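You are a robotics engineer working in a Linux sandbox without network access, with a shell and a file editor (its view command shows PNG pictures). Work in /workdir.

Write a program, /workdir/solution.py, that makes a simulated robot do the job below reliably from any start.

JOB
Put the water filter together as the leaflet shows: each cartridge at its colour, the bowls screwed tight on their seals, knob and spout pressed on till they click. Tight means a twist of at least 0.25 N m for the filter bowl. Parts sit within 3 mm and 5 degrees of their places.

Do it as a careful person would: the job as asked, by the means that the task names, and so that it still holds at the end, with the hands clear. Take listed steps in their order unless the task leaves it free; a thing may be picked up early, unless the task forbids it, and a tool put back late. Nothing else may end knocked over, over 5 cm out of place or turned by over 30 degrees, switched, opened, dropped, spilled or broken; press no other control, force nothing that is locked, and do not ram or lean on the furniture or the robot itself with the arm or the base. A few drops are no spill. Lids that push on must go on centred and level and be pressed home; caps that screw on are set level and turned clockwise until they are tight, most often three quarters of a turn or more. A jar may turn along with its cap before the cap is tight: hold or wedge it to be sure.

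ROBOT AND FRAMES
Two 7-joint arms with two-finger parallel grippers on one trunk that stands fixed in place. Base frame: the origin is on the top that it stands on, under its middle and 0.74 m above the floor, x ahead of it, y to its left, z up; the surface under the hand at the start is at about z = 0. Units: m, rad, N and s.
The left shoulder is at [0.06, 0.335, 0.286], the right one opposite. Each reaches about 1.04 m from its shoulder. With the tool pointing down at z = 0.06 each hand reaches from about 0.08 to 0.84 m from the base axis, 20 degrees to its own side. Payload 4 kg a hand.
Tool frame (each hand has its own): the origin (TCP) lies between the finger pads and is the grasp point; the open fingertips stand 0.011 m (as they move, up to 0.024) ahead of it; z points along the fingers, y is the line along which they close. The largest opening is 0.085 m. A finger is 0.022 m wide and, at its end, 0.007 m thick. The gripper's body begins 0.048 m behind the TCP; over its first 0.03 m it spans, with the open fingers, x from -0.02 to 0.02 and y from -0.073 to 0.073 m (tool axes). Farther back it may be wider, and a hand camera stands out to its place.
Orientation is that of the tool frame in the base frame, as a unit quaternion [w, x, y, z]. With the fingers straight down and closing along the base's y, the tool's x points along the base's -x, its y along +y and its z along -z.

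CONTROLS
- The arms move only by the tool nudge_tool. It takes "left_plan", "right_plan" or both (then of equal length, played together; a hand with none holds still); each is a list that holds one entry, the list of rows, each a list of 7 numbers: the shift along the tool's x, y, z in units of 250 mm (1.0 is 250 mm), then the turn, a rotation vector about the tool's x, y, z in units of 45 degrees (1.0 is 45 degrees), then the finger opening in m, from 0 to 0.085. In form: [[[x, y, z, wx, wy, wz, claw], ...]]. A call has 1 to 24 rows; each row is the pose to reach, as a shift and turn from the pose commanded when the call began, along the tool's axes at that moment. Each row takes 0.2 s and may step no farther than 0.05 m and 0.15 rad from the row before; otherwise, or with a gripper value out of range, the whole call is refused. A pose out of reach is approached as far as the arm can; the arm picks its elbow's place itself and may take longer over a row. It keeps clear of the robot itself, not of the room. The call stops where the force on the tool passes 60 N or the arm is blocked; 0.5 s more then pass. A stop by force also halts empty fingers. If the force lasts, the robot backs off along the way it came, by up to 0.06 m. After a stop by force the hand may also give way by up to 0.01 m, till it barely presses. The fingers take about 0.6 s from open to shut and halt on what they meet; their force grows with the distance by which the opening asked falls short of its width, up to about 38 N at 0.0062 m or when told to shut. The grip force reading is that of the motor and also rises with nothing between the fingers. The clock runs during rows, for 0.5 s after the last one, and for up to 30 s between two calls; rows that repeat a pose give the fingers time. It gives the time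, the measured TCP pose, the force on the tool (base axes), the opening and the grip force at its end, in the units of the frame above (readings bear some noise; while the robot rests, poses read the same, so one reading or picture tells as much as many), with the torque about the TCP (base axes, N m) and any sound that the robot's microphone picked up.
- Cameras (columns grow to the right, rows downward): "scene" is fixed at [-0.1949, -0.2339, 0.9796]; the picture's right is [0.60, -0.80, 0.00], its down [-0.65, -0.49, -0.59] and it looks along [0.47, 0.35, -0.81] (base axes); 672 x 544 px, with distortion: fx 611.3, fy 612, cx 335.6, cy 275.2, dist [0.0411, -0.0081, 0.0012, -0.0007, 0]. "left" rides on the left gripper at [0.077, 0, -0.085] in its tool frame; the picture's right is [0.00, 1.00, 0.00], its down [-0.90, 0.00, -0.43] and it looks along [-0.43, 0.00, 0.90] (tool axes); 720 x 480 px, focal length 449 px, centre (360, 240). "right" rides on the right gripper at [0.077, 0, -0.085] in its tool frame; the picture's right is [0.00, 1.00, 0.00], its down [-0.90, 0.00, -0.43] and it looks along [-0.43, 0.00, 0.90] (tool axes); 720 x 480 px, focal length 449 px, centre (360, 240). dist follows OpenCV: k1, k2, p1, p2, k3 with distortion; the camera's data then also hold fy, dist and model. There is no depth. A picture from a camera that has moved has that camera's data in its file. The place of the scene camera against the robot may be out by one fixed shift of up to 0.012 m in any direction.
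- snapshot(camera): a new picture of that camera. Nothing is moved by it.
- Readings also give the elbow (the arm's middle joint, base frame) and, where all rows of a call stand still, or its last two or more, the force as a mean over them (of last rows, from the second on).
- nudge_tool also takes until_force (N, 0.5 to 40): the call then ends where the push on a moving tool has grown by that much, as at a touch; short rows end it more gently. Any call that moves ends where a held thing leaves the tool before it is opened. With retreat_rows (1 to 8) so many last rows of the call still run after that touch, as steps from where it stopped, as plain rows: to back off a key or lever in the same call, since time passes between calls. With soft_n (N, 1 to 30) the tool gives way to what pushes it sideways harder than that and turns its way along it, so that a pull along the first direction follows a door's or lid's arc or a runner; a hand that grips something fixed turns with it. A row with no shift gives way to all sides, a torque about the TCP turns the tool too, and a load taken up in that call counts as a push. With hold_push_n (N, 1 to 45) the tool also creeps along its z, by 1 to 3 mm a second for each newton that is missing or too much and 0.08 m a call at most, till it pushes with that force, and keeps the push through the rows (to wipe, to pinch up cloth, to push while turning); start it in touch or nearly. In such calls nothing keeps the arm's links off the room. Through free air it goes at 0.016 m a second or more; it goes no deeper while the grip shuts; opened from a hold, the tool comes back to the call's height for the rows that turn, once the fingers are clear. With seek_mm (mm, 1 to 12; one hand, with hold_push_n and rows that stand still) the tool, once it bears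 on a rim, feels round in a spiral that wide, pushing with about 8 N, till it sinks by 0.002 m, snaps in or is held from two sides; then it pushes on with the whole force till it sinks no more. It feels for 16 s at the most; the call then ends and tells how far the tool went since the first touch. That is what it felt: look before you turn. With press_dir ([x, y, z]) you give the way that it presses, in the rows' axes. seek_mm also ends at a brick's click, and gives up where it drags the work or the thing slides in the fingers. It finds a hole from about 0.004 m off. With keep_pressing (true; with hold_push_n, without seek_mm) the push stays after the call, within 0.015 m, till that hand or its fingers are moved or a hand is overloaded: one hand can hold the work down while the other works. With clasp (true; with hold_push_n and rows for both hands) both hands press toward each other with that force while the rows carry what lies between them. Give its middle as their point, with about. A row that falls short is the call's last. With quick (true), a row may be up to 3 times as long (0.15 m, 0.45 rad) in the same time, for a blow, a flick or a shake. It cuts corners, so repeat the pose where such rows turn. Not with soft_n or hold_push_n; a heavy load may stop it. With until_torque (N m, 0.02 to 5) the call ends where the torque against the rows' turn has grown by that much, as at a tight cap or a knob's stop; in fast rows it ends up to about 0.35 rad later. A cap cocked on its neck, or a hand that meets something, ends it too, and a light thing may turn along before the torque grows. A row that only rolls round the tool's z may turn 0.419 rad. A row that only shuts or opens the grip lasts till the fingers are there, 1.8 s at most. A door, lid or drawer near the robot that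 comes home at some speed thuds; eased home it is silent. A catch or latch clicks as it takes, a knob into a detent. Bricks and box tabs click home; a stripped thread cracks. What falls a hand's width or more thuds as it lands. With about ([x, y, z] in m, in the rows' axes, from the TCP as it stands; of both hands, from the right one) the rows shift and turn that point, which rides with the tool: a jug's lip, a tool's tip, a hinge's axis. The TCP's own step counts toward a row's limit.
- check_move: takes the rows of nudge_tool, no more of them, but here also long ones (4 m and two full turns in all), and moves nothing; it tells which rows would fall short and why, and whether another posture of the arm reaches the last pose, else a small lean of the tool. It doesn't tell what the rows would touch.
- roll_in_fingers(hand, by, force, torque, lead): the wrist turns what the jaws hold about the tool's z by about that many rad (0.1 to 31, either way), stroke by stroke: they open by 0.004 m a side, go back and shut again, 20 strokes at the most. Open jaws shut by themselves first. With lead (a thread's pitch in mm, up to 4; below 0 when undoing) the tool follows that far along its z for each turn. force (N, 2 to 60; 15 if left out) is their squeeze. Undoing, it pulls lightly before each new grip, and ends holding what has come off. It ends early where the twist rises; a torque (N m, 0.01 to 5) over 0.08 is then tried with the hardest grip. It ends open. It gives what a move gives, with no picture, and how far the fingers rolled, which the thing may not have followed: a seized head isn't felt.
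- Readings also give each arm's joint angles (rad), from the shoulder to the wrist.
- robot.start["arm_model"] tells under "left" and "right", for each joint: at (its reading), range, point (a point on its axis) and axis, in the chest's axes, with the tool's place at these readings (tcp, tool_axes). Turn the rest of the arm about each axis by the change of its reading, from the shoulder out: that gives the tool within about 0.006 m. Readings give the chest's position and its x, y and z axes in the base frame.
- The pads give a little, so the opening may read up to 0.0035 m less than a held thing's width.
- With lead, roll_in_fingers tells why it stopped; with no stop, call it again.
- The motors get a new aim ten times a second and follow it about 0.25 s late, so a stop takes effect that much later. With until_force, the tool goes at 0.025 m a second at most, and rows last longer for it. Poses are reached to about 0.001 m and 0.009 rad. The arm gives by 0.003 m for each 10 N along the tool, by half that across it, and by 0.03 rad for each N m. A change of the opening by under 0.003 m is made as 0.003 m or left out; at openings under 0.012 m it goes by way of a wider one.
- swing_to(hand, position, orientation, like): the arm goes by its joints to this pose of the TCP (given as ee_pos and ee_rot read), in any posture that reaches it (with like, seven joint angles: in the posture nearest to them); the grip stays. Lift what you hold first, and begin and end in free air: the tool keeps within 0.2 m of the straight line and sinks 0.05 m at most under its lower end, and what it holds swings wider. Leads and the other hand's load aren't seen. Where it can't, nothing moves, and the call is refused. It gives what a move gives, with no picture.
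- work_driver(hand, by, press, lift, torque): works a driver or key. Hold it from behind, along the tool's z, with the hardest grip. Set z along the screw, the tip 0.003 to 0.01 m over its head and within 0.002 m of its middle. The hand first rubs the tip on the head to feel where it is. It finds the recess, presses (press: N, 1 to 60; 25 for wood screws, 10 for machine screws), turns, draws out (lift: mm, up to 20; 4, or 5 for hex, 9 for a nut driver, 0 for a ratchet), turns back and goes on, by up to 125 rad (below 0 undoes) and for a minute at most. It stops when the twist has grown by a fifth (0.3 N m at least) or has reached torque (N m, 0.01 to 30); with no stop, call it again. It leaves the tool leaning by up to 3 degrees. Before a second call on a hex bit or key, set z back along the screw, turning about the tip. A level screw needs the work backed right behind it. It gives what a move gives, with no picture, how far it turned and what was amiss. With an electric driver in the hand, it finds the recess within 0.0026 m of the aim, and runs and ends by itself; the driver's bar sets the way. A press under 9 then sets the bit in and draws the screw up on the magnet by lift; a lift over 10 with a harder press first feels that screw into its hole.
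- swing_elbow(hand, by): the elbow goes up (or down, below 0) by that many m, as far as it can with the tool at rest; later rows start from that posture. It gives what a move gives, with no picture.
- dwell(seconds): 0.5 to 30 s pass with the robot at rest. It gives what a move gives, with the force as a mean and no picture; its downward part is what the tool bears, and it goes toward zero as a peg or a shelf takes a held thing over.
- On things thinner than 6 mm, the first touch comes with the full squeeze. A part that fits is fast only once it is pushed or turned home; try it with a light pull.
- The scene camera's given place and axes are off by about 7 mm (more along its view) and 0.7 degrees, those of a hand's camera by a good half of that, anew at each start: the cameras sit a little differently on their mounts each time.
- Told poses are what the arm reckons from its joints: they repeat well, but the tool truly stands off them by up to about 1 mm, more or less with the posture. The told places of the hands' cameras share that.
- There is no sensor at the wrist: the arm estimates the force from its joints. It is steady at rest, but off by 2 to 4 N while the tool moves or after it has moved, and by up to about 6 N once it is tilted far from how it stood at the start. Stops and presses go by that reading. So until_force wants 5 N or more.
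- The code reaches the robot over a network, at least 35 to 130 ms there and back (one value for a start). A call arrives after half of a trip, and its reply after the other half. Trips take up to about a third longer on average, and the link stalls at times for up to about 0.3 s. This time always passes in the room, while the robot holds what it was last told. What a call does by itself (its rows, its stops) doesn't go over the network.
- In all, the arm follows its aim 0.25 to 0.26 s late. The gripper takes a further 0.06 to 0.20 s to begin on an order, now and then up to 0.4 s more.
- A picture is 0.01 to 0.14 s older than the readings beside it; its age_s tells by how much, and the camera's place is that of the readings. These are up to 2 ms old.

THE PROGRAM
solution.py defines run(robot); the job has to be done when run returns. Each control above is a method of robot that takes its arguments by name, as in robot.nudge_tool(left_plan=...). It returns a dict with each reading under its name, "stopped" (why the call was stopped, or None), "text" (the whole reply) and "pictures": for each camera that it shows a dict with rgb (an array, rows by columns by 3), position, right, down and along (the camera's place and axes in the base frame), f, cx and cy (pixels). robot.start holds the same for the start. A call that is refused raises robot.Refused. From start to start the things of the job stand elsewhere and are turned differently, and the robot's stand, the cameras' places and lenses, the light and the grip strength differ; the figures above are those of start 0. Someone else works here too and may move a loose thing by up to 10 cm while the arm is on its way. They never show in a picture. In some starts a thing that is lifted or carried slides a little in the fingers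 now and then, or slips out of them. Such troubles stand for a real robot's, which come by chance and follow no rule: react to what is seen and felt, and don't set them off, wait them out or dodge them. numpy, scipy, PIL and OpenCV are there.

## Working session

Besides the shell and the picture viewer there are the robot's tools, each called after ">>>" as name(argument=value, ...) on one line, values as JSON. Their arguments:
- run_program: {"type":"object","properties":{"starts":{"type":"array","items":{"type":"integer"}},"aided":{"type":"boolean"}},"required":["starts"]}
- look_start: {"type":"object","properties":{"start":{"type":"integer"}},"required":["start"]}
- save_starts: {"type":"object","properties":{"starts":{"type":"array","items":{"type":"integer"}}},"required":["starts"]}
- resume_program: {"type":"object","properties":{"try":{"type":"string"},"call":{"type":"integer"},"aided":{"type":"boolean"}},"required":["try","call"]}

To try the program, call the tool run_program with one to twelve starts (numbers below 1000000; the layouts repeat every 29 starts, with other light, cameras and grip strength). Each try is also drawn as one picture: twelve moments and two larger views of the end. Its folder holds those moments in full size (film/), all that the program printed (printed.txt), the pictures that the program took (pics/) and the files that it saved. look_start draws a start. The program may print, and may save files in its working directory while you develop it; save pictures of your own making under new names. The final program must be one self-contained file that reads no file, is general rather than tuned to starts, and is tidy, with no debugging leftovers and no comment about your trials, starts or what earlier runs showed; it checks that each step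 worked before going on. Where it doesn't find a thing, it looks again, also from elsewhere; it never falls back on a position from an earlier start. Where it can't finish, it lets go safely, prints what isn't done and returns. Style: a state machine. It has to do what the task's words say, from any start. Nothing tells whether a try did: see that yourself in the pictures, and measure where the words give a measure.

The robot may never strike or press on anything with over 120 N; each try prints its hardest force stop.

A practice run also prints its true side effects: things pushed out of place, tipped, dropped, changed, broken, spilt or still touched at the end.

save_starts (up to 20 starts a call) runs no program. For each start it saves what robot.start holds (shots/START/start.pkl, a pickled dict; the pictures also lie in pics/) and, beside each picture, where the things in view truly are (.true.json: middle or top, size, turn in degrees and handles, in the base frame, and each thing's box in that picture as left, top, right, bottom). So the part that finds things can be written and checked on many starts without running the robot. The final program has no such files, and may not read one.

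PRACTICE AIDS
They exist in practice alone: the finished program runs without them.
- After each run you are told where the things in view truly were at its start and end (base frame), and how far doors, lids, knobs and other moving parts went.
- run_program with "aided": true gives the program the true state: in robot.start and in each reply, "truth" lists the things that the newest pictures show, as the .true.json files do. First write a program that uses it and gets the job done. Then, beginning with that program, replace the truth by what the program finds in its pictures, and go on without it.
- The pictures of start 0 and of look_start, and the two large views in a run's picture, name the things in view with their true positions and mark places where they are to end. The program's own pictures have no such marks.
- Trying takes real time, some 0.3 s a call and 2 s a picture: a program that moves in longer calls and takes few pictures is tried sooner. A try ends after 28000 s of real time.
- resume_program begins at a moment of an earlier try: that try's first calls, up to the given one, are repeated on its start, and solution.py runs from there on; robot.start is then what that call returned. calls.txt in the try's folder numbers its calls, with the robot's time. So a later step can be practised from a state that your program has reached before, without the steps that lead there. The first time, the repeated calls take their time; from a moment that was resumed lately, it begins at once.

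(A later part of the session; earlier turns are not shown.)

```bash
cd /workdir && cat src/55_plans*
```

```text
# ---------------------------------------------------------------- how the parts are handled

# A hold that costs STANDING or more only serves to stand the spout in its socket, and from SHIFTING on to shift it.
STANDING, SHIFTING = 3.0, 4.0


def hold(point, tilt, back=0.0, yaw=0.0, cant=0.0):
    """A tool pose in a part's frame: it points at a point, tilted (degrees) about the line along which it closes."""
    axes = lean(math.radians(cant)) @ spin(math.radians(yaw)) @ lean(math.radians(tilt)) @ DOWNWARD
    return pose(point, axes) @ pose([0.0, 0.0, -back])


def axial_holds(*rows):
    """Holds on a part's axis, from rows of height, tilt, setback and cost; the camera goes to either side."""
    return [(hold(height * UP, sign * tilt, back), cost + 0.2 * (sign > 0 and tilt > 20))
            for height, tilt, back, cost in rows for sign in ((1, -1) if tilt % 180 else (1,))]


def lying_holds(kind, heights, tilts):
    """Holds that shift a part which lies on its side; their fingertips stay just clear of the table."""
    rows = []
    for height, tilt, room in itertools.product(heights, tilts, (0.0045, 0.011)):
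        angle = math.radians(tilt)
        reach = min((kind.radius - room - 0.01 * abs(math.cos(angle))) / math.sin(angle), 0.02)
        if reach + 0.01 * abs(math.cos(angle)) > 0.006:
            rows.append((height, tilt, 0.024 - reach, SHIFTING + 20 * abs(height - kind.length / 2) - 50 * reach + 1))
    return axial_holds(*rows)


def tube_holds():
    """Holds across the spout's tube, all along it and from every side at which the hand is clear of the rest."""
    holds, balls = [], hand_balls(0.028)
    for i, side, back in itertools.product(range(3, 40, 6), np.arange(12) * np.pi / 6, (0.013, 0.0215)):
        section = pose(SPOUT.line[i], lean(heading((SPOUT.line[i + 1] - SPOUT.line[i - 1])[[2, 0]])) @ spin(side))
        holds += [(section @ hold(np.zeros(3), tilt, back), SHIFTING + 60 * back + i / 40) for tilt in (-90, 90)]
    return [(tool, cost) for tool, cost in holds
            if clearance(carry(tool, balls[:, :3]), balls[:, 3], SPOUT.solids(pose())) > 0.004]


class Handling:
    """How a kind of part is held and set onto the head.

    The fingers come in at opening and read one of the widths on the part. The part's end first meets the head at
    height entry and comes to rest in the pose seat, or at most slack higher; once it is fast, it stands at height home.
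    """

    def __init__(self, holds, opening, widths, entry, seat, home, slack, margin=0.002):
        self.holds, self.costs = np.array([item[0] for item in holds]), np.array([item[1] for item in holds])
        self.opening, self.widths, self.entry, self.seat, self.home = opening, np.array(widths), entry, seat, home
        self.slack, self.margin = slack, margin


CARTRIDGE_HANDLING = Handling(
    axial_holds((0.09, 0, 0, 0), (0.088, 15, 0, 0.2), (0.085, 30, 0, 0.5), (0.082, 45, 0, 0.9), (0.074, 40, 0.009, 1.3),
                (0.074, 50, 0.009, 1.2), (0.086, 50, 0.009, 1.4), (0.08, 62, 0.009, 1.6), (0.07, 90, 0.008, 2.0))
    + lying_holds(CARTRIDGES["white"], (0.012, 0.035, 0.06, 0.08, 0.097), (35, 50, 70, 90)),
    0.05, [0.034], 0.06, pose(DECK * UP), DECK, 0.011)
HANDLING = {
    SEAL: Handling(
        [(hold([SEAL.WALL, 0.0, 0.0025], tilt, 0.022 + 0.0002 * abs(tilt), yaw, cant), abs(tilt) / 8 + abs(cant) / 30)
         for tilt in (0, -12, 12, -24, 24) for yaw in (-90, 90) for cant in (0, -7, 7)],
        0.017, [0.006], 0.06, pose(0.0477 * UP, lean(-0.1)), DECK + 0.0005, 0.005, margin=-0.0005),
    **{kind: CARTRIDGE_HANDLING for kind in CARTRIDGES.values()},
    BOWL: Handling(
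        axial_holds((0.089, 0, 0, 0), (0.089, 15, 0, 0.2), (0.087, 30, 0, 0.4), (0.083, 40, 0, 0.7),
                    (0.072, 50, 0, 0.6), (0.085, 50, 0, 0.7), (0.085, 62, 0, 1.1), (0.085, 75, 0, 1.6),
                    (0.06, 90, 0, 2.0), (0.03, 130, 0, 2.0), (0.018, 180, 0, 2.0), (0.092, 22, 0.006, 2.2),
                    (0.09, 35, 0.012, 2.2), (0.085, 60, 0.012, 2.2), (0.07, 85, 0.012, 2.6))
        + lying_holds(BOWL, (0.02, 0.055, 0.095), (40, 65, 90, 115, 140)),
        0.072, [0.055], DECK + 0.104, pose(0.0485 * UP), 0.0395, 0.012),
    KNOB: Handling(
        axial_holds((0.0125, 0, 0.0145, 0), (0.0145, 15, 0.0145, 0.4), (0.016, 30, 0.016, 0.8), (0.014, 50, 0.018, 1.5),
                    (0.0125, 90, 0.014, 2.0), (0.011, 130, 0.018, 2.0), (0.0125, 180, 0.0145, 2.0))
        + [(hold([aside, 0.0, 0.0125], 0, 0.0145), 1.5) for aside in (-0.005, 0.005)]
        + [(hold(KNOB.middle, 0, back, yaw, 90), SHIFTING + 50 * back) for yaw in (-90, 90) for back in (0.015, 0.021)]
        + lying_holds(KNOB, [0.0125], (35, 52, 70, 110, 128, 145)),
        0.042, [0.027, 0.025], 0.053, pose(0.043 * UP), 0.042, 0.005, margin=0.0015),
    SPOUT: Handling(
        [(hold([0.008, 0.0, 0.128], tilt, 0.0, yaw), abs(tilt) / 25 + yaw / 120) for tilt in (0, -15, 15, -30, 30)
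         for yaw in (0, 180)]
        + [(hold(height * UP, sign * tilt, back, yaw), cost) for sign in (-1, 1) for yaw in (-90, 90)
           for height, tilt, back, cost in ((0.036, 50, 0.0235, 3.0), (0.036, 65, 0.021, 3.3), (0.085, 90, 0.02, 3.5))]
        + tube_holds(),
        0.028, [0.008, 0.017], 0.056, pose(0.0368 * UP), 0.0355, 0.009, margin=0.0005),
}
SPINS = pose(axes=spin(np.arange(24) * np.pi / 12))
APPROACH = np.array([0.0, 0.02, 0.04, 0.06])
HOVER = 0.025
GOOSENECK = pose(axes=spin(-np.pi / 2))


def alike(kind, frame):
    """All the frames that describe a part at this pose equally well."""
    if kind is SPOUT:
        return frame[None]
    if kind is SEAL and slant(frame) > 0.14:
        return frame @ pose(axes=spin(heading(frame[2, :2]) + np.array([-0.2, 0.0, 0.2])))
    frames = [frame, turned_over(kind, frame)] if kind in CARTRIDGES.values() else [frame]
    return np.concatenate([item @ pose(axes=spin(heading(item[2, :2]))) @ SPINS for item in frames])


def backed(tools, distances):
    """Tool poses drawn back along their own z; a list of distances adds an axis."""
    steps = pose(np.multiply.outer(-np.asarray(distances), UP))
    return (tools[..., None, :, :] if np.ndim(distances) else tools) @ steps


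class Move:
    """A way to bring a part from one frame to another: the arm, its hold, and how high the part goes over each."""

    def __init__(self, arm, grasp, source, lift, target, drop):
        self.arm, self.grasp, self.source, self.lift, self.target, self.drop = arm, grasp, source, lift, target, drop


def centred(grasp, planned):
    """A measured hold, less what the closing fingers take out: they bring the part midway and square between them."""
    off = inverse(planned) @ grasp
    return planned @ pose(origin(off) * [1, 0, 1], lean(turn_vector(off[:3, :3])[1]))


def held_balls(kind, grasp):
    balls = kind.balls()
    return np.column_stack([carry(inverse(grasp), balls[:, :3]), balls[:, 3]])


def stations(arm, kind, frames, height, solids, holds):
    """The cost and the posture of each hold (rows) on a part at each frame (columns), with room to come and go."""
    handling = HANDLING[kind]
    tools = frames @ holds[:, None]
    poses = np.concatenate([backed(tools, APPROACH), raised(tools[:, :, None], np.array([0.5, 1.0]) * height)], axis=2)
    shut = arm.hand_gap(tools, [TABLE], handling.widths[0], NO_LOAD) > handling.margin
    cost, postures = np.full(shut.shape, np.inf), np.zeros(shut.shape + (7,))
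    cost[shut], postures[shut] = arm.strain(poses[shut], solids, handling.opening, margin=handling.margin)
    return cost, postures


def moves(arms, kind, frame, targets, drop, solids, dearest=np.inf):
    """Yields the moves that bring a part from its frame to one of the targets, the easiest first."""
    handling, sources, lift, options = HANDLING[kind], alike(kind, frame), 0.05, []
    holds, costs = handling.holds[handling.costs < dearest], handling.costs[handling.costs < dearest]
    for arm in arms:
        picks, pick_postures = stations(arm, kind, sources, lift, solids, holds)
        usable = np.flatnonzero(np.isfinite(picks).any(axis=1))
        if not len(usable):
            continue
        sets, set_postures = stations(arm, kind, targets, drop, solids, holds[usable])
        for row, h in enumerate(usable):
            way = np.abs(pick_postures[h][:, None] - set_postures[row]) @ [2, 1, 1, 1, 1, 1, 0.7]
            cost = costs[h] + picks[h][:, None] + sets[row] + 0.12 * way + 0.4 * arm.parked
            for i, j in zip(*np.unravel_index(np.argsort(cost, axis=None)[:2], cost.shape)):
                if np.isfinite(cost[i, j]):
                    options.append((cost[i, j], Move(arm, holds[h], sources[i], lift, targets[j], drop)))
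    for _, move in sorted(options, key=lambda option: option[0]):
        yield move


def prying(seal, board):
    """Tool paths that grip a seal across its boss and rock it up and sideways until one side stands free."""
    stages = [(0.0, 0, 0.0), (0.001, 6, 0.0013), (0.002, 12, 0.0022), (0.005, 15, 0.0022), (0.008, 18, 0.0022),
              (0.011, 20, 0.0015)]
    rocking = np.array([pose([shift, 0.0, rise], lean(math.radians(angle))) for shift, angle, rise in stages])
    choices = list(itertools.product((-1, 1), np.arange(-6, 6) * np.pi / 12, (-90, 90), (0, -12, 12, -24, 24)))
    paths = [pose(carry(seal, SEAL.middle), board[:3, :3] @ spin(side * np.pi / 2 + skew))
             @ rocking @ hold(np.zeros(3), tilt, 0.0155, yaw) for side, skew, yaw, tilt in choices]
    return np.array(paths), np.array([1.5 * abs(skew) + abs(tilt) / 10 for _, skew, _, tilt in choices])


def dragging(kind, frame, shift):
    """Tool paths on which the shut fingertips come down on a round part, draw it along and rise again."""
    top = carry(frame, kind.middle)
    top[2] = kind.solids(frame)[0].corners()[:, 2].max()
    tilts, bearings, rolls = (grid.ravel() for grid in np.meshgrid([0.0, 0.35, 0.7], np.arange(8), np.arange(4)))
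    axes = spin(heading(shift) + bearings * np.pi / 4) @ lean(tilts) @ DOWNWARD @ spin(rolls * np.pi / 2)
    way = np.vstack([0.05 * UP, np.outer(np.linspace(0.0, 1.0, 5), shift), shift + 0.05 * UP])
    return shifted(backed(pose(top, axes), fingertip(0.0))[:, None], way), 3 * tilts


def drawing(spout, height):
    """Frames through which the spout leaves its holder.

    It is set upright and then leans as the light board would if it came along, so that the stem can't wedge.
    """
    upright = pose(carry(spout, 0.01 * UP) - 0.01 * UP, spin(heading(axis(spout, 0))))
    rises = np.linspace(0.0, height, 7)
    return upright @ pose(np.outer(rises, UP), lean(-rises / norm(HOLDER - BOARD_END)))


def camera_over(eye, target):
    """The tool's pose for a picture from eye toward target, with the robot's forward direction up in it."""
    sight = unit(np.subtract(target, eye))
    right = unit(np.cross(sight, [1.0, 0.0, 0.0]))
    return pose(eye, np.column_stack([right, np.cross(sight, right), sight])) @ inverse(CAMERA_MOUNT)


def viewpoints(target, distance):
    """Camera poses that show a point a little above the picture's middle, with their slants and distances."""
    slants, bearings, rolls, spans = (grid.ravel() for grid in np.meshgrid(
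        [0.1, 0.35, 0.6, 0.85], np.arange(10) * np.pi / 5, np.arange(8) * np.pi / 4, [distance, 1.35 * distance]))
    sights = spin(bearings) @ lean(slants) @ DOWNWARD @ spin(rolls)
    return pose(target - spans[:, None] * sights[..., 2], sights @ turn([-0.15, 0.0, 0.0])), slants, spans
```

```bash
cd /workdir && sed -n 1,340p src/60_job.py
```

```text
# ---------------------------------------------------------------- the job

SURVEY = [((0.38, 0.28, 0.62), (0.32, 0.34, 0.0)), ((0.36, 0.08, 0.58), (0.3, 0.0, 0.0)),
          ((0.5, 0.2, 0.62), (0.62, 0.12, 0.0)), ((0.45, 0.27, 0.6), (0.6, 0.45, 0.0))]
RESTS = [(1.4, 0.48), (0.7, 0.52), (0.0, 0.5), (-0.1, 0.5), (-0.2, 0.5), (-0.35, 0.52)]
FAR_LOOKS = [(0.04, 0.36, 0.1), (0.06, 0.36, 0.35)]
NEAR_LOOKS = [(0.15, 0.15, 0.35), (0.15, 0.15, 0.35), (0.0, 0.17, 0.35), (-0.05, 0.17, 0.6)]
TIGHT = 0.55
MOST_TRIES = 12


class Step:
    """One line of the leaflet: a kind of part and its place on the head."""

    def __init__(self, name, kind, place):
        self.name, self.kind, self.place = name, kind, place
        self.part, self.done, self.tries, self.clicks = None, False, 0, 0


class Job:
    """A state machine: each state is a method that returns the next one. A setback leads to recover."""

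    def __init__(self, robot):
        self.rig = Rig(robot)
        self.arms = list(self.rig.arms.values())
        self.scene = Scene(self.rig)
        self.views, self.head_views, self.heads, self.steps, self.unseen = [], {}, {}, [], None
        self.rough = list(self.arms)
        self.step = self.move = None
        self.setbacks = 0

    def run(self):
        state = self.survey
        while state:
            try:
                state = state()
            except Setback as setback:
                print(f"Setback in {state.__name__}: {setback}.")
                self.setbacks += 1
                if self.step:
                    self.step.part.troubles += 1
                if isinstance(setback, Slip):
                    self.dropped()
                state = self.recover if self.setbacks < 60 else self.finish

    def dropped(self):
        """A part that has slipped out over its place may have fallen into it; any other is lost."""
        part, move = self.step.part, self.move
        held = move.arm.tool @ inverse(move.grasp)
        self.scene.lose(part, carry(held, part.kind.middle) * [1, 1, 0])
        if self.on_head(held) and self.on_head(move.target) and part.kind is not SPOUT:
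            part.frame, part.seated = move.target, True

    # ------------------------------------------------------------ getting about

    def park(self, arm):
        """Puts an arm up and out of the other's way."""
        solids, outward = self.scene.solids(), np.sign(arm.chain.shoulder[1])
        for bearing, height in RESTS:
            foot = pose(arm.chain.shoulder * [1, 1, 0], spin(outward * bearing))
            rest = foot @ pose([0.32, 0.0, height], spin(np.pi) @ DOWNWARD)
            if not arm.parked and arm.hand_gap(rest, solids) > 0.02:
                arm.parked = arm.travel(rest, solids)
        if not arm.parked:
            raise Setback(f"the {arm.name} arm finds no way to a resting place")

    def go(self, arm, goal, without=None):
        self.park(arm.other)
        if not arm.travel(goal, self.scene.solids(without)):
            raise Setback(f"the {arm.name} hand has no clear way")

    def look(self, arms, target, distance, slant_wanted, earlier=(), variety=0.0):
        """A picture of a point by the first arm that can take one, from another side than the earlier ones.

        What the other hand holds is seen from its side, along the line on which the fingers close.
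        """
        solids, holders = self.scene.solids(), [arm for arm in self.arms if len(arm.load)]
        cameras, slants, spans = viewpoints(target, distance)
        wish = 2 * np.abs(slants - slant_wanted) + 2 * (spans / distance - 1)
        sights = unit(origin(cameras) - target)
        if earlier:
            aside = [np.arccos(np.clip(sights @ unit(origin(view.camera) - target), -1, 1)) for view in earlier]
            turned = [apart(cameras, view.camera)[1] for view in earlier]
            wish += 4 * ramp(np.min(aside, axis=0), 0.5, 0.0) + variety * ramp(np.min(turned, axis=0), 1.2, 0.0)
        for holder in holders:
            solids = solids + holder.chain.solids(holder.joints)
            wish += 5 * (1 - np.abs(sights @ axis(holder.tool, 1)))
        hiding = [solid for solid in solids + MAST if solid.distance(target) > 0.012 and solid.bound < 0.5]
        lines = target + sights[:, None] * np.linspace(0.04, distance, 8)[:, None]
        wish += 4 * ramp(clearance(lines, 0.0, hiding), 0.03, 0.0)
        tools = cameras @ inverse(CAMERA_MOUNT)
        for arm in arms:
            strain, postures = arm.strain(tools[:, None], solids, FULL_OPENING, margin=0.02 + 0.02 * len(holders))
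            cost = wish + strain + 0.2 * np.abs(postures - arm.joints).sum(axis=1)
            for i in np.argsort(cost)[:min(6, np.isfinite(cost).sum())]:
                if not holders:
                    self.park(arm.other)
                arm.opening = FULL_OPENING
                if arm.travel(tools[i], solids):
                    return arm.snapshot()
        raise Setback("no camera can be brought to see the place")

    def handiest(self, *points):
        """The arms, the one that reaches the points more easily first."""
        def cost(arm):
            stretch = max(abs(norm((point - arm.chain.shoulder)[:2]) - 0.36) for point in points)
            return stretch + 0.06 * arm.parked + 0.3 * self.rig.whim * self.rig.chance.random()

        return sorted(self.arms, key=cost)

    def withdraw(self, arm, height):
        """Lifts a hand straight up, or else back along its fingers."""
        if arm.tool[2, 3] < height:
            solids, rise = self.scene.solids(self.step and self.step.part), height - arm.tool[2, 3]
            for goal in (raised(arm.tool, rise), backed(arm.tool, min(rise, 0.08))):
                path = between(arm.tool, goal, np.linspace(0.0, 1.0, 6))
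                gaps = arm.hand_gap(path, solids)
                if gaps.min() > min(gaps[0], 0.004) - 0.002 and arm.passable(path):
                    arm.slide(goal)
                    return

    def spot(self, arm, height=0.0):
        """The present step's place on the head, as this arm measures it."""
        return self.heads[arm] @ pose(self.step.place + height * UP)

    # ------------------------------------------------------------ states that take stock

    def survey(self):
        """Pictures from high up, until they show the head and the leaflet."""
        scene, arms = self.scene, sorted(self.arms, key=lambda arm: -abs(arm.tool[1, 3]))
        scene.head = scene.leaflet = None
        for number, stop in enumerate(SURVEY):
            for arm in arms:
                side = [1, np.sign(arm.chain.shoulder[1]), 1]
                if number:
                    arm.other.travel(camera_over(*(np.array(SURVEY[0]) * side * [1, -1, 1])), scene.solids())
                if arm.travel(camera_over(*(np.array(stop) * side)), scene.solids()):
                    self.views.append(arm.snapshot())
                if number and (head := find_head(self.views)) is not None:
                    scene.head, scene.leaflet = head, find_leaflet(self.views, head)
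                    if scene.leaflet is not None:
                        return self.take_stock
        raise Setback("the head and the leaflet were not both found")

    def calibrate(self, arm, stops):
        """A hand looks at the head from several sides, which tells where the head is and how the camera sits."""
        views = self.head_views.setdefault(arm, [])
        for x, distance, tilt in stops:
            try:
                views.append(self.look([arm], carry(self.scene.head, [x, 0.0, 0.05]), distance, tilt, views, 3.0))
            except Setback as setback:
                print(f"The {arm.name} hand leaves out a look at the head: {setback}.")
        if len(views) < 2:
            raise Setback(f"the {arm.name} camera can't be brought to see the head")
        head = self.heads.get(arm, fit(views[:1], HEAD_STAGES, self.scene.head, FLAT_PLAY)[0])
        for _ in range(2):
            head, share = fit(views, HEAD_STAGES, pose(origin(head) * [1, 1, 0], head[:3, :3]),
                              [0.01, 0.01, 0.0002, 0.0, 0.0, 0.03], calibrate=True)
        if share < 0.65:
            views.clear()
            raise Setback(f"the {arm.name} camera's pictures of the head don't agree")
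        self.heads[arm] = self.scene.head = head
        return views

    def take_stock(self):
        """Reads the necks' colours, lists the steps, and notes the parts that the pictures so far show."""
        for arm in self.handiest(origin(self.scene.head)):
            self.views += self.calibrate(arm, FAR_LOOKS)
        colours = neck_colours(self.views, self.scene.head)
        if colours is None:
            raise Setback("the necks' colours can't be told")
        necks = sorted(colours, key=lambda colour: -norm(carry(self.scene.head, colours[colour])))
        self.steps = [Step(f"{kind.name} at the {colour} neck", kind, colours[colour])
                      for kinds in ([SEAL] * 3, [CARTRIDGES[colour] for colour in necks], [BOWL] * 3)
                      for kind, colour in zip(kinds, necks)]
        self.steps += [Step("knob", KNOB, STEM), Step("spout", SPOUT, SOCKET)]
        self.scene.update(self.views)
        self.unseen = self.scene.cells()
        for view in self.views:
            self.unseen = self.unseen[~view.shows(self.unseen, 0.06)]
        self.views.clear()
        return self.search

    def search(self):
        """Looks for the lost parts: from two sides where there is a hint of one, else all over the table."""
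        scene = self.scene
        last = max(scene.hints, key=lambda hint: hint[0], default=(0.0, None, origin(scene.head)))[2]
        for number, tilt in enumerate((0.15, 0.5, 0.3)):
            if number == 1:
                scene.doubt()
            self.rig.whim = float(number)
            unseen, self.unseen, visited = scene.cells() if self.unseen is None else self.unseen, None, []
            while scene.lost() and len(unseen):
                wanted = [part.kind for part in scene.lost()]
                hints = [(merit, place) for merit, kind, place in scene.hints
                         if kind in wanted and all(norm(place - other) > 0.05 for other in visited)]
                if hints:
                    target, looks = max(hints, key=lambda hint: hint[0])[1], [(0.32, tilt), (0.32, 0.6)]
                    visited.append(target)
                else:
                    company = (norm(unseen[:, None] - unseen) < 0.15).sum(axis=1)
                    target, looks = unseen[np.argmax(company - 45 * norm(unseen - last))], [(0.4, tilt)]
                unseen, views = unseen[norm(unseen - target) > 0.08], []
                with contextlib.suppress(Setback):
                    for distance, slant_wanted in looks:
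                        views.append(self.look(self.handiest(target), target, distance, slant_wanted, views))
                        unseen = unseen[~views[-1].shows(unseen, 0.06)]
                if views:
                    scene.update(views, SURE - 0.05 * number)
        self.rig.whim = 0.0
        return self.finish if scene.lost() else self.choose

    def look_closer(self):
        """Once all that stands on the table is known, a hand can go near the head and measure finely."""
        arm = min(self.rough, key=lambda arm: arm.parked)
        self.calibrate(arm, NEAR_LOOKS).clear()
        self.rough.remove(arm)
        return self.choose

    def choose(self):
        """Takes up the first step that is not done, with the nearest loose part of its kind."""
        if self.scene.lost():
            return self.search
        self.scene.hints.clear()
        if self.rough:
            return self.look_closer
        step = next((step for step in self.steps if not step.done), None)
        if step is None or step.tries >= MOST_TRIES:
            return self.finish
        self.step, self.rig.whim = step, min(0.5 * max(step.tries - 1, 0), 2.0)
        step.tries += 1
        if step.part and step.part.seated:
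            return self.check
        place = carry(self.scene.head, step.place)
        step.part = min((part for part in self.scene.parts if part.kind is step.kind and not part.seated),
                        key=lambda part: norm(part.middle - place) + 0.3 * part.troubles - 0.7 * (part is step.part))
        return self.examine

    def examine(self):
        """Measures the part from two sides, or from more while the pictures leave a doubt."""
        scene, part, kind = self.scene, self.step.part, self.step.kind
        arms, views, place = self.handiest(part.middle, carry(scene.head, self.step.place)), [], part.middle
        for tilt in (0.2, 0.6, 0.7, 0.45):
            views.append(self.look(arms, part.middle, 0.24 + kind.length / 2, tilt, views))
            scene.update(views[-1:])
            if scene.lost() or norm(part.middle - place) > 0.025:
                return self.choose
            if len(views) > 1:
                if kind in (SEAL, SPOUT):
                    scene.follow_board(views)
                merit, frame, sure = measure(views, kind, part.frame, scene.clutter(part))
                part.frame = scene.borne(frame) if kind is SEAL else frame
                if sure and merit > SURE:
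                    break
        if merit < LIKELY:
            scene.lose(part)
            raise Setback(f"the pictures of the {kind.name} don't agree")
        return self.loosen if kind is SEAL and scene.on_boss(part.frame) else self.plan

    # ------------------------------------------------------------ states that move a part

    def approach(self, arm, frame, grasp, opening, deeper=0.0):
        """Brings the open fingers round a part, after a last look at it; returns its frame."""
        part, kind = self.step.part, self.step.kind
        arm.opening = opening
        self.go(arm, backed(frame @ grasp, APPROACH[-1]))
        view, clutter = arm.snapshot(), self.scene.clutter(part)
        if in_sight(view, kind, frame, clutter) > 0.35:
            if (offset := offset_from(view, kind, frame, clutter)) is None:
                raise Setback(f"the {kind.name} is not where it was")
            frame = part.frame = shifted(frame, offset)
        arm.settle(backed(frame @ grasp, APPROACH[-1] - 0.01))
        if arm.feel(backed(frame @ grasp, -deeper)) > 0.004 + deeper:
            raise Setback(f"the fingers met something on their way to the {kind.name}")
        if self.rig.reading["stopped"]:
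            arm.slide(backed(arm.tool, 0.001))
        return frame

    def loosen(self):
        """A seal hugs its boss too closely to be pinched, so it is first rocked half off."""
        part = self.step.part
        flat = pose(origin(part.frame) * [1, 1, 0] + SHOULDER * UP)
        paths, costs = prying(flat, self.scene.board)
        poses = np.concatenate([backed(paths[:, 0], APPROACH[:0:-1]), paths, raised(paths[:, -1:], 0.04)], axis=1)
        solids, options = self.scene.solids(part), []
        for arm in self.arms:
            strain, postures = arm.strain(poses, solids, 0.07)
            cost = costs + strain + 0.1 * np.abs(postures - arm.joints).sum(axis=1) + 0.4 * arm.parked
            options += [(cost[i], arm, paths[i]) for i in np.flatnonzero(np.isfinite(cost))]
        for _, arm, path in sorted(options, key=lambda option: option[0])[:30]:
            grasp = inverse(flat) @ path[0]
            if (next(self.onto_head(self.scene.borne(path[-1] @ inverse(grasp))), None)
                    and arm.has_way(arm.tool, backed(path[0], APPROACH[-1]), self.scene.solids())):
                break
        else:
            raise Setback("no hand can get at the seal")
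        path = self.approach(arm, flat, grasp, 0.07) @ inverse(flat) @ path
        arm.settle(path[0])
        arm.grip(0.063)
        arm.grip(0.055)
        arm.nudge(path[1:])
        arm.grip(0.068)
        arm.slide(raised(arm.tool, 0.04))
        part.frame = path[-1] @ inverse(grasp)
        return self.examine

    def onto_head(self, frame, any_turn=False):
        """The moves that bring the part from a frame to its place; the spout's gooseneck has to end over the knob."""
        step, handling = self.step, HANDLING[self.step.kind]
        turns = GOOSENECK[None] if step.kind is SPOUT and not any_turn else SPINS
        targets = self.scene.head @ pose(step.place) @ turns @ handling.seat
        drop, dearest = handling.entry + HOVER - handling.seat[2, 3], SHIFTING if any_turn else STANDING
        return moves(self.arms, step.kind, frame, targets, drop, self.scene.solids(step.part), dearest)

    def plan(self):
        """Finds a move onto the head, or one to a place from which there is such a move, or else to any bare place."""
        kind, part, solids = self.step.kind, self.step.part, self.scene.solids(self.step.part)

        def by_the_way():
            if kind is SPOUT:
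                yield from itertools.islice(self.onto_head(part.frame, any_turn=True), 6)
            spots = self.scene.free_spots(part, part.middle, 6)
            for spot in spots:
                for frame in shifted(kind.stagings, spot):
                    ways = moves(self.arms, kind, part.frame, alike(kind, frame), 0.05, solids)
                    ways = list(itertools.islice(ways, 2))
                    if ways and next(self.onto_head(frame, any_turn=kind is SPOUT), None):
                        yield from ways
            for spot in spots:
                frames = SPINS[::2] @ alike(kind, part.frame)[0]
                frames = np.array([kind.set_on(frame, spot + 0.004 * UP) for frame in frames])
                yield from itertools.islice(moves(self.arms, kind, part.frame, frames, 0.05, solids), 3)

        for self.move in itertools.chain(itertools.islice(self.onto_head(part.frame), 12), by_the_way()):
            if self.has_way(self.move, solids):
                return self.pick
        if kind in (SEAL, SPOUT):
            raise Setback(f"no hand can bring the {kind.name} to its place")
        return self.drag
```

```bash
cd /workdir && sed -n 340,650p src/60_job.py
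```

```text
    def drag(self):
        """A round part that lies too tightly for any hold is drawn into the open under the shut fingertips."""
        part, solids = self.step.part, self.scene.solids(self.step.part)
        for shift, arm in itertools.product(self.scene.ways_out(part)[:12], self.handiest(part.middle)):
            paths, costs = dragging(part.kind, part.frame, shift)
            costs += arm.strain(paths, solids, 0.0)[0]
            path = paths[np.argmin(costs)]
            if np.isfinite(costs.min()) and arm.has_way(arm.tool, path[0], self.scene.solids()):
                break
        else:
            raise Setback(f"no hand can get at the {part.kind.name}")
        arm.opening = 0.0
        self.go(arm, path[0])
        if 0.002 < arm.feel(raised(path[1], -0.012)) < 0.024:
            arm.play(raised(path[1:-1], arm.tool[2, 3] - path[1, 2, 3] - 0.003), 0.005)
            part.frame = shifted(part.frame, shift)
        arm.slide(raised(arm.tool, 0.05), 0.015)
        return self.choose

    def has_way(self, move, solids):
        """Whether the hand would get to the part, and on with it."""
        arm, kind = move.arm, self.step.kind
        grasp, opening = move.source @ move.grasp, arm.opening
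        arm.opening = HANDLING[kind].opening
        able = arm.has_way(arm.tool, backed(grasp, APPROACH[-1]), solids + kind.solids(move.source))
        arm.load = held_balls(kind, move.grasp)
        able = able and arm.has_way(raised(grasp, move.lift), raised(move.target @ move.grasp, move.drop), solids)
        arm.opening, arm.load = opening, NO_LOAD
        return able

    def holds(self, arm):
        return np.abs(arm.width - HANDLING[self.step.kind].widths).min() < 0.0035

    def grips(self, arm):
        """Shuts the fingers; returns whether they have met the part."""
        arm.grip(HANDLING[self.step.kind].widths[0] - 0.009)
        return self.holds(arm)

    def pick(self):
        move, kind = self.move, self.step.kind
        arm, handling = move.arm, HANDLING[kind]
        frame = self.approach(arm, move.source, move.grasp, handling.opening, 0.003 * (kind is SEAL))
        if not self.grips(arm):
            raise Setback(f"the fingers closed to {arm.width:.3f} m, which is not the {kind.name}")
        move.grasp = centred(inverse(frame) @ arm.tool, move.grasp)
        arm.load = held_balls(kind, move.grasp)
        lifted, self.step.clicks = raised(arm.tool, move.lift), self.rig.clicks
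        if kind is SPOUT and self.scene.in_holder(frame):
            self.draw_out(arm, drawing(frame, 0.03) @ move.grasp)
        arm.arrive(arm.slide(lifted, 0.015), lifted)
        return self.bring

    def draw_out(self, arm, path):
        """Takes the spout out of its holder, and sees that the board stays behind."""
        arm.settle(path[0])
        arm.arrive(arm.play(path, 0.004), path[-1])
        if hangs(arm.snapshot(), self.scene.board, 0.03):
            arm.play(path[::-1], 0.004)
            self.let_go(arm)
            raise Setback("the board came up with the spout")

    def bring(self):
        move, kind, arm = self.move, self.step.kind, self.move.arm
        if self.on_head(move.target):
            move.target = self.heads[arm] @ inverse(self.scene.head) @ move.target
        self.go(arm, raised(move.target @ move.grasp, move.drop), self.step.part)
        if not self.holds(arm):
            arm.load = NO_LOAD
            raise Slip(f"the {kind.name} is no longer in the fingers")
        return self.lower

    def on_head(self, frame):
        return norm((origin(frame) - carry(self.scene.head, self.step.place))[:2]) < 0.01

    def side_view(self, arm, frame):
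        """The other hand's picture of what a hand holds, in the holder's measure of the room; None if there is none."""
        with contextlib.suppress(Setback):
            view = self.look([arm.other], carry(frame, 0.04 * UP), 0.27, 0.85)
            view.move(self.heads[arm] @ inverse(self.heads[arm.other]))
            return view
        return None

    def measure_hold(self, arm, picked, from_aside):
        """The hand's pose in the held part's frame, as the pictures show it."""
        kind, held, views = self.step.kind, arm.tool @ inverse(picked), [arm.snapshot()]
        if from_aside and (view := self.side_view(arm, held)):
            views.append(view)
        seen = inverse(fit_in_hand(views, arm.tool, kind, held, self.move.source @ picked)) @ arm.tool
        return seen if kind is SEAL else centred(seen, picked)

    def sink(self, arm, goal, picked):
        """Lowers the held part until it bears on something; returns whether that is at the goal's height.

        While the spout feels for its socket, it can swing in the fingers and come down beside it, just as low.
        """
        kind, height = self.step.kind, arm.feel(raised(goal, -0.012)) - 0.012
        if height > HANDLING[kind].slack and kind in (KNOB, SPOUT) and self.on_head(self.move.target):
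            arm.push(10, seek_mm=4)
            height = arm.tool[2, 3] - goal[2, 3]
            if kind is SPOUT and not self.on_head(arm.tool @ inverse(self.measure_hold(arm, picked, True))):
                return False
        return -0.008 < height < HANDLING[kind].slack

    def lower(self):
        """Measures how the part sits in the fingers, lowers it until it rests, and lets go."""
        move, part, kind, arm = self.move, self.step.part, self.step.kind, self.move.arm
        picked = move.grasp
        for number, aside in enumerate((0.0, 0.0, 0.0025, -0.0025)):
            move.grasp = self.measure_hold(arm, picked, kind is SPOUT or number)
            goal = move.target @ move.grasp
            goal = shifted(goal, aside * unit(np.cross(axis(goal, 1), UP)))
            hover = raised(goal, move.drop + 0.01 - HOVER)
            if arm.hand_gap(np.stack([hover, goal]), self.scene.solids(part), load=NO_LOAD).min() < -0.006:
                raise Setback(f"the {kind.name} has slid too far in the fingers")
            arm.settle(hover)
            if self.sink(arm, goal, picked):
                break
            arm.settle(raised(goal, move.drop))
        else:
            raise Setback(f"the {kind.name} does not go down into its place")
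        part.frame, part.seated = move.target, self.on_head(move.target)
        if kind is SPOUT and part.seated:
            ready = apart(move.target, self.spot(arm) @ GOOSENECK)[1] < 0.05 and move.grasp[2, 3] > 0.11
            part.seated = ready and self.press(arm)
        self.let_go(arm)
        if kind is SEAL and self.grips(arm):
            return self.shed
        return self.check if part.seated else self.choose

    def shed(self):
        """A seal can cling to the inner finger. It is then levered off against the table, more steeply each time."""
        arm, part, grasp = self.move.arm, self.step.part, self.move.grasp
        part.seated = False
        for tip in (0.12, 0.2, 0.3, 0.4):
            arm.load, held = held_balls(SEAL, grasp), arm.tool @ inverse(grasp)
            goal = self.over_table(arm, pose(origin(held), spin(heading(axis(held, 0))) @ lean(-tip)))
            if goal is None:
                raise Setback("the seal clings to a finger")
            arm.settle(raised(goal, 0.003))
            arm.load = NO_LOAD
            arm.grip(HANDLING[SEAL].opening)
            arm.feel(raised(goal, -0.006 - 2 * SEAL.radius * tip))
            self.let_go(arm)
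            if not self.grips(arm):
                break
        self.scene.lose(part, origin(goal @ inverse(grasp)))
        return self.choose

    def over_table(self, arm, held):
        """Brings the held part, tilted as in that frame, over a bare place; returns the tool's pose down there."""
        part, kind, solids = self.step.part, self.step.kind, self.scene.solids(self.step.part)
        spots = self.scene.free_spots(part, origin(held), 8)
        for frame, spot in itertools.product(pose(axes=spin([0.0, 1.2, -1.2])) @ held, spots):
            goal = kind.set_on(frame, spot) @ self.move.grasp
            roomy = arm.hand_gap(goal, solids[1:], HANDLING[kind].opening) > 0.008
            if roomy and arm.travel(raised(goal, 0.035), solids):
                return goal
        return None

    def let_go(self, arm):
        arm.load = NO_LOAD
        arm.grip(HANDLING[self.step.kind].opening + 0.005 * (self.step.kind is SEAL))
        arm.slide(backed(arm.tool, APPROACH[-1]), 0.02)

    # ------------------------------------------------------------ states that make a part fast

    def check(self):
        """Sees that the part sits at its place; one that doesn't is loose again, or lost."""
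        step, part, kind = self.step, self.step.part, self.step.kind
        if kind is BOWL:
            return self.screw
        home, views = self.scene.head @ pose(step.place + HANDLING[kind].home * UP) @ GOOSENECK, []
        clutter = self.scene.clutter(part, on_head=True)
        for tilt in (0.3, 0.55):
            arms, distance = self.handiest(origin(home)), 0.21 + kind.length / 2
            views.append(self.look(arms, carry(home, kind.middle), distance, tilt, views))
            home = self.spot(views[-1].arm, HANDLING[kind].home) @ GOOSENECK
            if sits(views[-1], kind, home, clutter):
                part.frame, step.done = home, kind is not KNOB
                return self.snap_on if kind is KNOB else self.choose
        frame, share = max((refit(views, kind, raised(home, rise), 0.007, clutter) for rise in (0.0, 0.01, 0.02)),
                           key=lambda item: item[1])
        self.scene.lose(part, origin(home))
        part.frame = frame if share > 0.5 else None
        raise Setback(f"the {step.name} does not sit right")

    def over_place(self, height, opening):
        """Brings a hand upright over the step's place, to that height of its TCP; returns the arm and its pose."""
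        solids, options = self.scene.solids(), []
        for arm in self.arms:
            tools = self.spot(arm, height) @ SPINS @ pose(axes=DOWNWARD)
            strain, postures = arm.strain(raised(tools[:, None], np.array([0.0, -0.01, 0.03])),
                                          self.scene.solids(self.step.part), opening)
            way = np.abs(postures - arm.joints).sum(axis=1)
            cost = strain + 0.15 * way + 0.2 * np.abs(postures[:, 6]) + 0.6 * arm.parked
            options += [(cost[i], arm, tools[i]) for i in np.flatnonzero(np.isfinite(cost))]
        for _, arm, tool in sorted(options, key=lambda option: option[0])[:8]:
            self.park(arm.other)
            arm.opening = opening
            if arm.travel(raised(tool, 0.03), solids):
                return arm, tool
        raise Setback(f"no hand gets upright over the {self.step.name}")

    def top_at(self, arm, tool, expected):
        """Feels with the shut fingertips for the top of what is at the step's place."""
        level = self.spot(arm)[2, 3] + fingertip(0.0)
        arm.settle(raised(tool, level + expected + 0.016 - tool[2, 3]))
        arm.grip(0.0)
        arm.feel(raised(tool, level + expected - 0.008 - tool[2, 3]))
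        return arm.tool[2, 3] - level

    def screw(self):
        """Turns the bowl down from above until it is tight, and feels that it has gone all the way."""
        step, handling = self.step, HANDLING[BOWL]
        arm, tool = self.over_place(handling.seat[2, 3] + 0.089, handling.opening + 0.006)
        there = arm.feel(tool) < 0.004 and self.grips(arm)
        arm.grip(handling.opening + 0.006)
        if not there:
            self.scene.lose(step.part)
            raise Setback("the bowl is not on its neck")
        tight = False
        for _ in range(4):
            reply = arm.command("roll_in_fingers", hand=arm.name, by=12, force=20, torque=TIGHT, lead=3)
            if tight := "twist" in str(reply["stopped"]):
                break
        arm.opening = handling.opening
        arm.slide(raised(arm.tool, 0.045))
        home = handling.home + BOWL.length
        top = self.top_at(arm, pose(origin(tool), spin(heading(-axis(arm.tool, 0))) @ DOWNWARD), home)
        arm.slide(raised(arm.tool, 0.03))
        if not tight or abs(top - home) > 0.0022:
            print(f"The {step.name} is not tight; its top stands {top - home:.4f} m high.")
            return self.unscrew
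        step.part.frame, step.done = self.spot(arm, handling.home), True
        return self.choose

    def unscrew(self):
        """Undoes a bowl that has not gone home, and sets it level on its thread again."""
        handling = HANDLING[BOWL]
        arm, tool = self.over_place(handling.seat[2, 3] + 0.083, handling.opening + 0.006)
        arm.feel(tool)
        arm.command("roll_in_fingers", hand=arm.name, by=-26, force=30, lead=-3)
        self.grips(arm)
        level = pose([*origin(tool)[:2], arm.tool[2, 3]], spin(heading(-axis(arm.tool, 0))) @ DOWNWARD)
        arm.slide(raised(level, 0.006), 0.004)
        arm.feel(raised(level, -0.012))
        self.let_go(arm)
        return self.choose

    def press(self, arm):
        """Pushes straight down, harder and harder; returns whether the part has clicked home."""
        for force in (12, 18, 24, 30, 37, 45, 45):
            if self.rig.clicks == self.step.clicks:
                arm.push(force)
        if self.rig.clicks == self.step.clicks:
            arm.slide(raised(arm.tool, -0.017), 0.002)
        return self.rig.clicks > self.step.clicks

    def snap_on(self):
        home = HANDLING[KNOB].home + KNOB.length
        arm, tool = self.over_place(home + fingertip(0.0) + 0.012, 0.0)
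        if abs(self.top_at(arm, tool, home) - home) > 0.004:
            self.scene.lose(self.step.part)
            raise Setback("the knob is not on its stem")
        self.step.done = self.press(arm)
        arm.slide(raised(arm.tool, 0.04))
        return self.choose

    # ------------------------------------------------------------ states that end something

    def recover(self):
        """Puts down what is held, gets the hands up, and goes on from what is known."""
        for arm in self.arms:
            if len(arm.load):
                self.put_down(arm)
            elif not arm.parked and self.step:
                arm.grip(max(arm.opening, HANDLING[self.step.kind].opening))
            self.withdraw(arm, 0.2)
        return self.choose if self.steps else self.survey if self.scene.leaflet is None else self.take_stock

    def put_down(self, arm):
        """Sets the held part on a bare place of the table, as it hangs in the hand."""
        part, kind = self.step.part, self.step.kind
        if not part.seated:
            if (goal := self.over_table(arm, arm.tool @ inverse(self.move.grasp))) is not None:
                arm.feel(raised(goal, -0.015))
            self.scene.lose(part, carry(arm.tool @ inverse(self.move.grasp), kind.middle) * [1, 1, 0])
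        self.let_go(arm)

    def finish(self):
        """Gets the hands clear and tells what is left."""
        for arm in self.arms:
            try:
                if len(arm.load):
                    self.put_down(arm)
                self.withdraw(arm, 0.2)
                self.park(arm)
            except Setback as setback:
                print(f"The {arm.name} hand stays where it is: {setback}.")
        undone = [step.name for step in self.steps if not step.done] if self.steps else ["the whole assembly"]
        undone += [f"finding the {part.kind.name}" for part in self.scene.lost() if self.steps]
        print("Not done: " + ", ".join(undone) + "." if undone else "The water filter is put together.")


def run(robot):
    Job(robot).run()
```

```bash
cd /workdir && cat src/50_scene.py
```

```text
# ---------------------------------------------------------------- what is known of the table

SURE, LIKELY = 0.6, 0.43
ELBOW_ROOM = 0.1


class Part:
    """One part: where it is (None while it is lost), whether it sits on the head, and how often it gave trouble."""

    def __init__(self, kind):
        self.kind, self.frame, self.seated, self.troubles = kind, None, False, 0

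    @property
    def middle(self):
        return carry(self.frame, self.kind.middle)


class Scene:
    """The things on the table. Hints are places at which a lost part may be, with their merit and its kind."""

    def __init__(self, rig):
        self.rig, self.hints = rig, []
        self.head = self.leaflet = self.board = None
        self.parts = [Part(kind) for kind in [SEAL] * 3 + list(CARTRIDGES.values()) + [BOWL] * 3 + [KNOB, SPOUT]]
        self.spout = self.parts[-1]

    def lose(self, part, place=None):
        self.hints.append((1.0, part.kind, part.middle if place is None else place))
        part.frame, part.seated = None, False

    def lost(self):
        return [part for part in self.parts if part.frame is None]

    def known(self):
        return [part for part in self.parts if part.frame is not None]

    def wall(self):
        """Whatever may stand behind the leaflet."""
        shoulders = carry(inverse(self.head), [arm.chain.shoulder for arm in self.rig.arms.values()])
        back = max(carry(inverse(self.head), origin(self.leaflet))[1] + 0.12, shoulders[:, 1].max() + ELBOW_ROOM)
        return Block(self.head, [-1.0, back, 0.0], [1.0, back + 0.5, 1.2])

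    def unknown_room(self):
        """Before the table is seen: the space above it, and a wall on each side, unless an arm already is there."""
        arms = self.rig.arms.values()
        beside = max(arm.chain.shoulder[1] for arm in arms) + ELBOW_ROOM
        walls = [Block(pose(axes=spin(bearing)), [distance, -1.0, 0.0], [distance + 0.5, 1.0, 1.2])
                 for bearing, distance in ((0.0, 0.68), (np.pi / 2, beside), (-np.pi / 2, beside))]
        return [Block(pose(), [0.1, -1.0, 0.0], [1.2, 1.0, 0.28])] + [
            wall for wall in walls if all(min(arm.hand_gap(arm.tool, [wall]), arm.link_gap(arm.joints, [wall])) > -0.015
                                          for arm in arms)]

    def solids(self, without=None):
        """All that the arms have to keep clear of."""
        if self.leaflet is None:
            return self.unknown_room()
        solids = [TABLE, self.wall()] + head_solids(self.head) + leaflet_solids(self.leaflet)
        solids += [] if self.board is None else board_solids(self.board)
        for part in self.parts:
            if part is not without and part.frame is not None:
                solids += part.kind.solids(part.frame)
            elif part is not without:
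                solids.append(Block(pose(), [-0.1, -1.0, 0.0], [1.2, 1.0, 0.06 + part.kind.length]))
        return solids

    def clutter(self, part, on_head=False):
        """What could hide a part in a picture, or pass for it."""
        on_head = on_head or part.kind is SEAL or part.frame is not None and self.over_head(part.middle)
        others = [other for other in self.known() if other is not part and other.kind is not SEAL]
        return (leaflet_solids(self.leaflet) + ([] if on_head else head_solids(self.head))
                + [solid for other in others for solid in other.kind.solids(other.frame)])

    def over_head(self, point):
        return head_solids(self.head)[0].distance(point * [1, 1, 0]) < 0.005

    def on_boss(self, seal):
        """Whether a seal lies flat round one of the board's bosses."""
        return slant(seal) < 0.14 and min(norm(carry(inverse(self.board), origin(seal)) - boss - SHOULDER * UP)
                                          for boss in BOSSES) < 0.005

    def in_holder(self, spout):
        """Whether the spout's stem is in the holder, be it only a little way."""
        offset = carry(inverse(self.board), origin(spout)) - HOLDER
        return slant(spout) < 0.5 and norm(offset[:2]) < 0.015 and offset[2] < 0.04

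    def borne(self, seal):
        """A seal's frame, lifted out of whatever it lies on."""
        frames, balls = raised(seal, np.arange(0.0, 0.005, 0.0005)), SEAL.balls()
        bearers = [TABLE] + board_solids(self.board) + head_solids(self.head)
        gaps = clearance(carry(frames, balls[:, :3]), balls[:, 3], bearers)
        return frames[np.argmax(gaps > -0.0012)]

    def update(self, views, bar=SURE):
        """Forgets the loose parts that are gone from their places in the views, and takes in those that show."""
        for part in self.known():
            if not part.seated:
                self.follow(part, views)
        kinds = dict.fromkeys(part.kind for part in self.lost() if part.kind is not SPOUT or self.board is not None)
        found = [(merit, kind, frame) for kind in kinds for merit, frame in self.finds(kind, views) if merit > LIKELY]
        for merit, kind, frame in sorted(found, key=lambda item: -item[0]):
            waiting = [part for part in self.lost() if part.kind is kind]
            if waiting and not self.taken(kind, frame):
                if merit > bar:
                    waiting[0].frame = frame
                else:
                    self.hints.append((merit, kind, carry(frame, kind.middle)))
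        if self.board is None:
            self.take_in_board(views)

    def follow(self, part, views):
        kind, clutter = part.kind, self.clutter(part)
        views = [view for view in views if in_sight(view, kind, part.frame, clutter) > 0.8]
        upright_spout = kind is SPOUT and slant(part.frame) < 0.5
        if views and not upright_spout and (before := likeness(views, kind, part.frame, clutter)) < 0.7:
            merit, frame = appraise(views, kind, part.frame, clutter)
            if merit < LIKELY:
                self.lose(part)
            elif likeness(views, kind, frame, clutter) > before + 0.15:
                part.frame = frame

    def finds(self, kind, views):
        """The merits and the frames of all that looks like such a part on the table."""
        clutter, cells = self.clutter(Part(kind), on_head=kind.layer != "grey"), self.cells()
        starts = rough_poses(views, kind, clutter)
        if kind is KNOB and self.board is not None:
            for floor, top in ((DECK, head_solids(self.head)[0]), (BOARD_TOP, board_solids(self.board)[0])):
                starts += [start for start in rough_poses(views, kind, clutter, floor)
                           if top.distance(carry(start, kind.middle) * [1, 1, 0]) < 0.002]
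        if kind is SPOUT:
            for upright in (self.board @ IN_HOLDER, self.head @ pose(SOCKET + HANDLING[SPOUT].home * UP)):
                starts += list(upright @ SPINS[::2])
        found = [(merit, frame) for merit, frame in candidates(views, kind, starts, clutter)
                 if norm((cells - carry(frame, kind.middle))[:, :2]).min() < 0.06]
        if kind is SPOUT and len(views) > 1 and not any(merit > SURE for merit, _ in found):
            found += candidates(views, kind, tumbled(views, clutter, self.solids(self.spout)), clutter)
        return [or_leaning(views, kind, merit, frame, clutter) if 0.3 < merit < SURE else (merit, frame)
                for merit, frame in found]

    def taken(self, kind, frame):
        """Whether a known part of the same colour already fills that place."""
        return any(norm(part.middle - carry(frame, kind.middle)) < max(kind.radius, part.kind.radius) + 0.012
                   or clearance(carry(frame, kind.core), 0.0, part.kind.solids(part.frame)) < -0.005
                   for part in self.known() if part.kind.layer == kind.layer)

    def doubt(self):
        """A lost part may have been taken for another of its colour, so those count as lost too."""
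        layers = {part.kind.layer for part in self.lost()}
        for part in self.known():
            if not part.seated and part.kind.layer in layers and part.kind not in (SEAL, SPOUT):
                self.lose(part)

    def take_in_board(self, views):
        """The spout first stands in its holder on the board, under the seals."""
        self.board = find_board(views, [part.frame for part in self.known() if part.kind is SEAL])
        if self.board is not None:
            self.spout.frame = self.board @ IN_HOLDER

    def follow_board(self, views):
        """The light board is easily shifted, and the spout goes with it."""
        clutter = self.clutter(Part(BOWL))
        board, share = max((fit_board(views, self.board, clutter, reach) for reach in (0.004, 0.016)),
                           key=lambda item: item[1])
        if share > 0.55:
            if self.in_holder(self.spout.frame):
                self.spout.frame = board @ inverse(self.board) @ self.spout.frame
            self.board = board

    def stretch(self, points):
        """How far points are from the nearer shoulder."""
        return np.min([norm(points - arm.chain.shoulder) for arm in self.rig.arms.values()], axis=0)

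    def cells(self):
        """Places all over the table at which a part could be."""
        x, y = np.meshgrid(np.arange(-0.48, 0.67, 0.06), np.arange(-0.48, 0.4, 0.06))
        cells = carry(self.head, np.column_stack([x.ravel(), y.ravel(), np.full(x.size, 0.03)]))
        return cells[(self.stretch(cells) < 1.04) & (cells[:, 0] > -0.06) & (self.wall().distance(cells) > 0)]

    def surroundings(self, part):
        """All that stands on the table besides a part, the robot's own feet included."""
        return self.solids(part)[1:] + MAST + [arm.chain.pedestal() for arm in self.rig.arms.values()]

    def free_spots(self, part, near, count):
        """Bare places on the table, round the head and near a point, where a part can be put down."""
        x, y = np.meshgrid(np.arange(-0.3, 0.46, 0.04), np.arange(-0.24, 0.13, 0.04))
        spots = carry(self.head, np.column_stack([x.ravel(), y.ravel(), 0 * x.ravel()]))
        needed = 0.03 + max(part.kind.length / 2, part.kind.radius)
        gap = clearance(spots[:, None] + 0.02 * UP, 0.0, self.surroundings(part), care=needed + 0.03)
        way, chosen = norm(spots - origin(self.head)) + norm(spots - near), []
        for i in np.argsort(0.1 * way + 0.1 * ramp(self.stretch(spots), 0.6, 0.8) - gap):
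            if gap[i] > needed and spots[i, 0] > 0.15 and all(norm(spots[i] - spot) > 0.1 for spot in chosen):
                chosen.append(spots[i])
        return chosen[:count]

    def ways_out(self, part):
        """Level shifts that take a part away from what it lies against, the best first."""
        shifts = np.concatenate([length * axis(self.head @ SPINS, 0) for length in (0.04, 0.08, 0.16, 0.24)])
        frames, balls = shifted(part.frame, shifts[:, None] * np.linspace(0.0, 1.0, 13)[:, None]), part.kind.balls()
        gaps = clearance(carry(frames, balls[:, :3]), balls[:, 3], self.surroundings(part), care=0.03)
        useful = (gaps.min(axis=1) > min(gaps[0, 0], 0.0) - 0.003) & (gaps[:, -1] > min(gaps[0, 0] + 0.008, 0.025))
        return shifts[useful][np.argsort((8 * norm(shifts) - 150 * gaps[:, -1] - 30 * gaps.mean(axis=1))[useful])]
```

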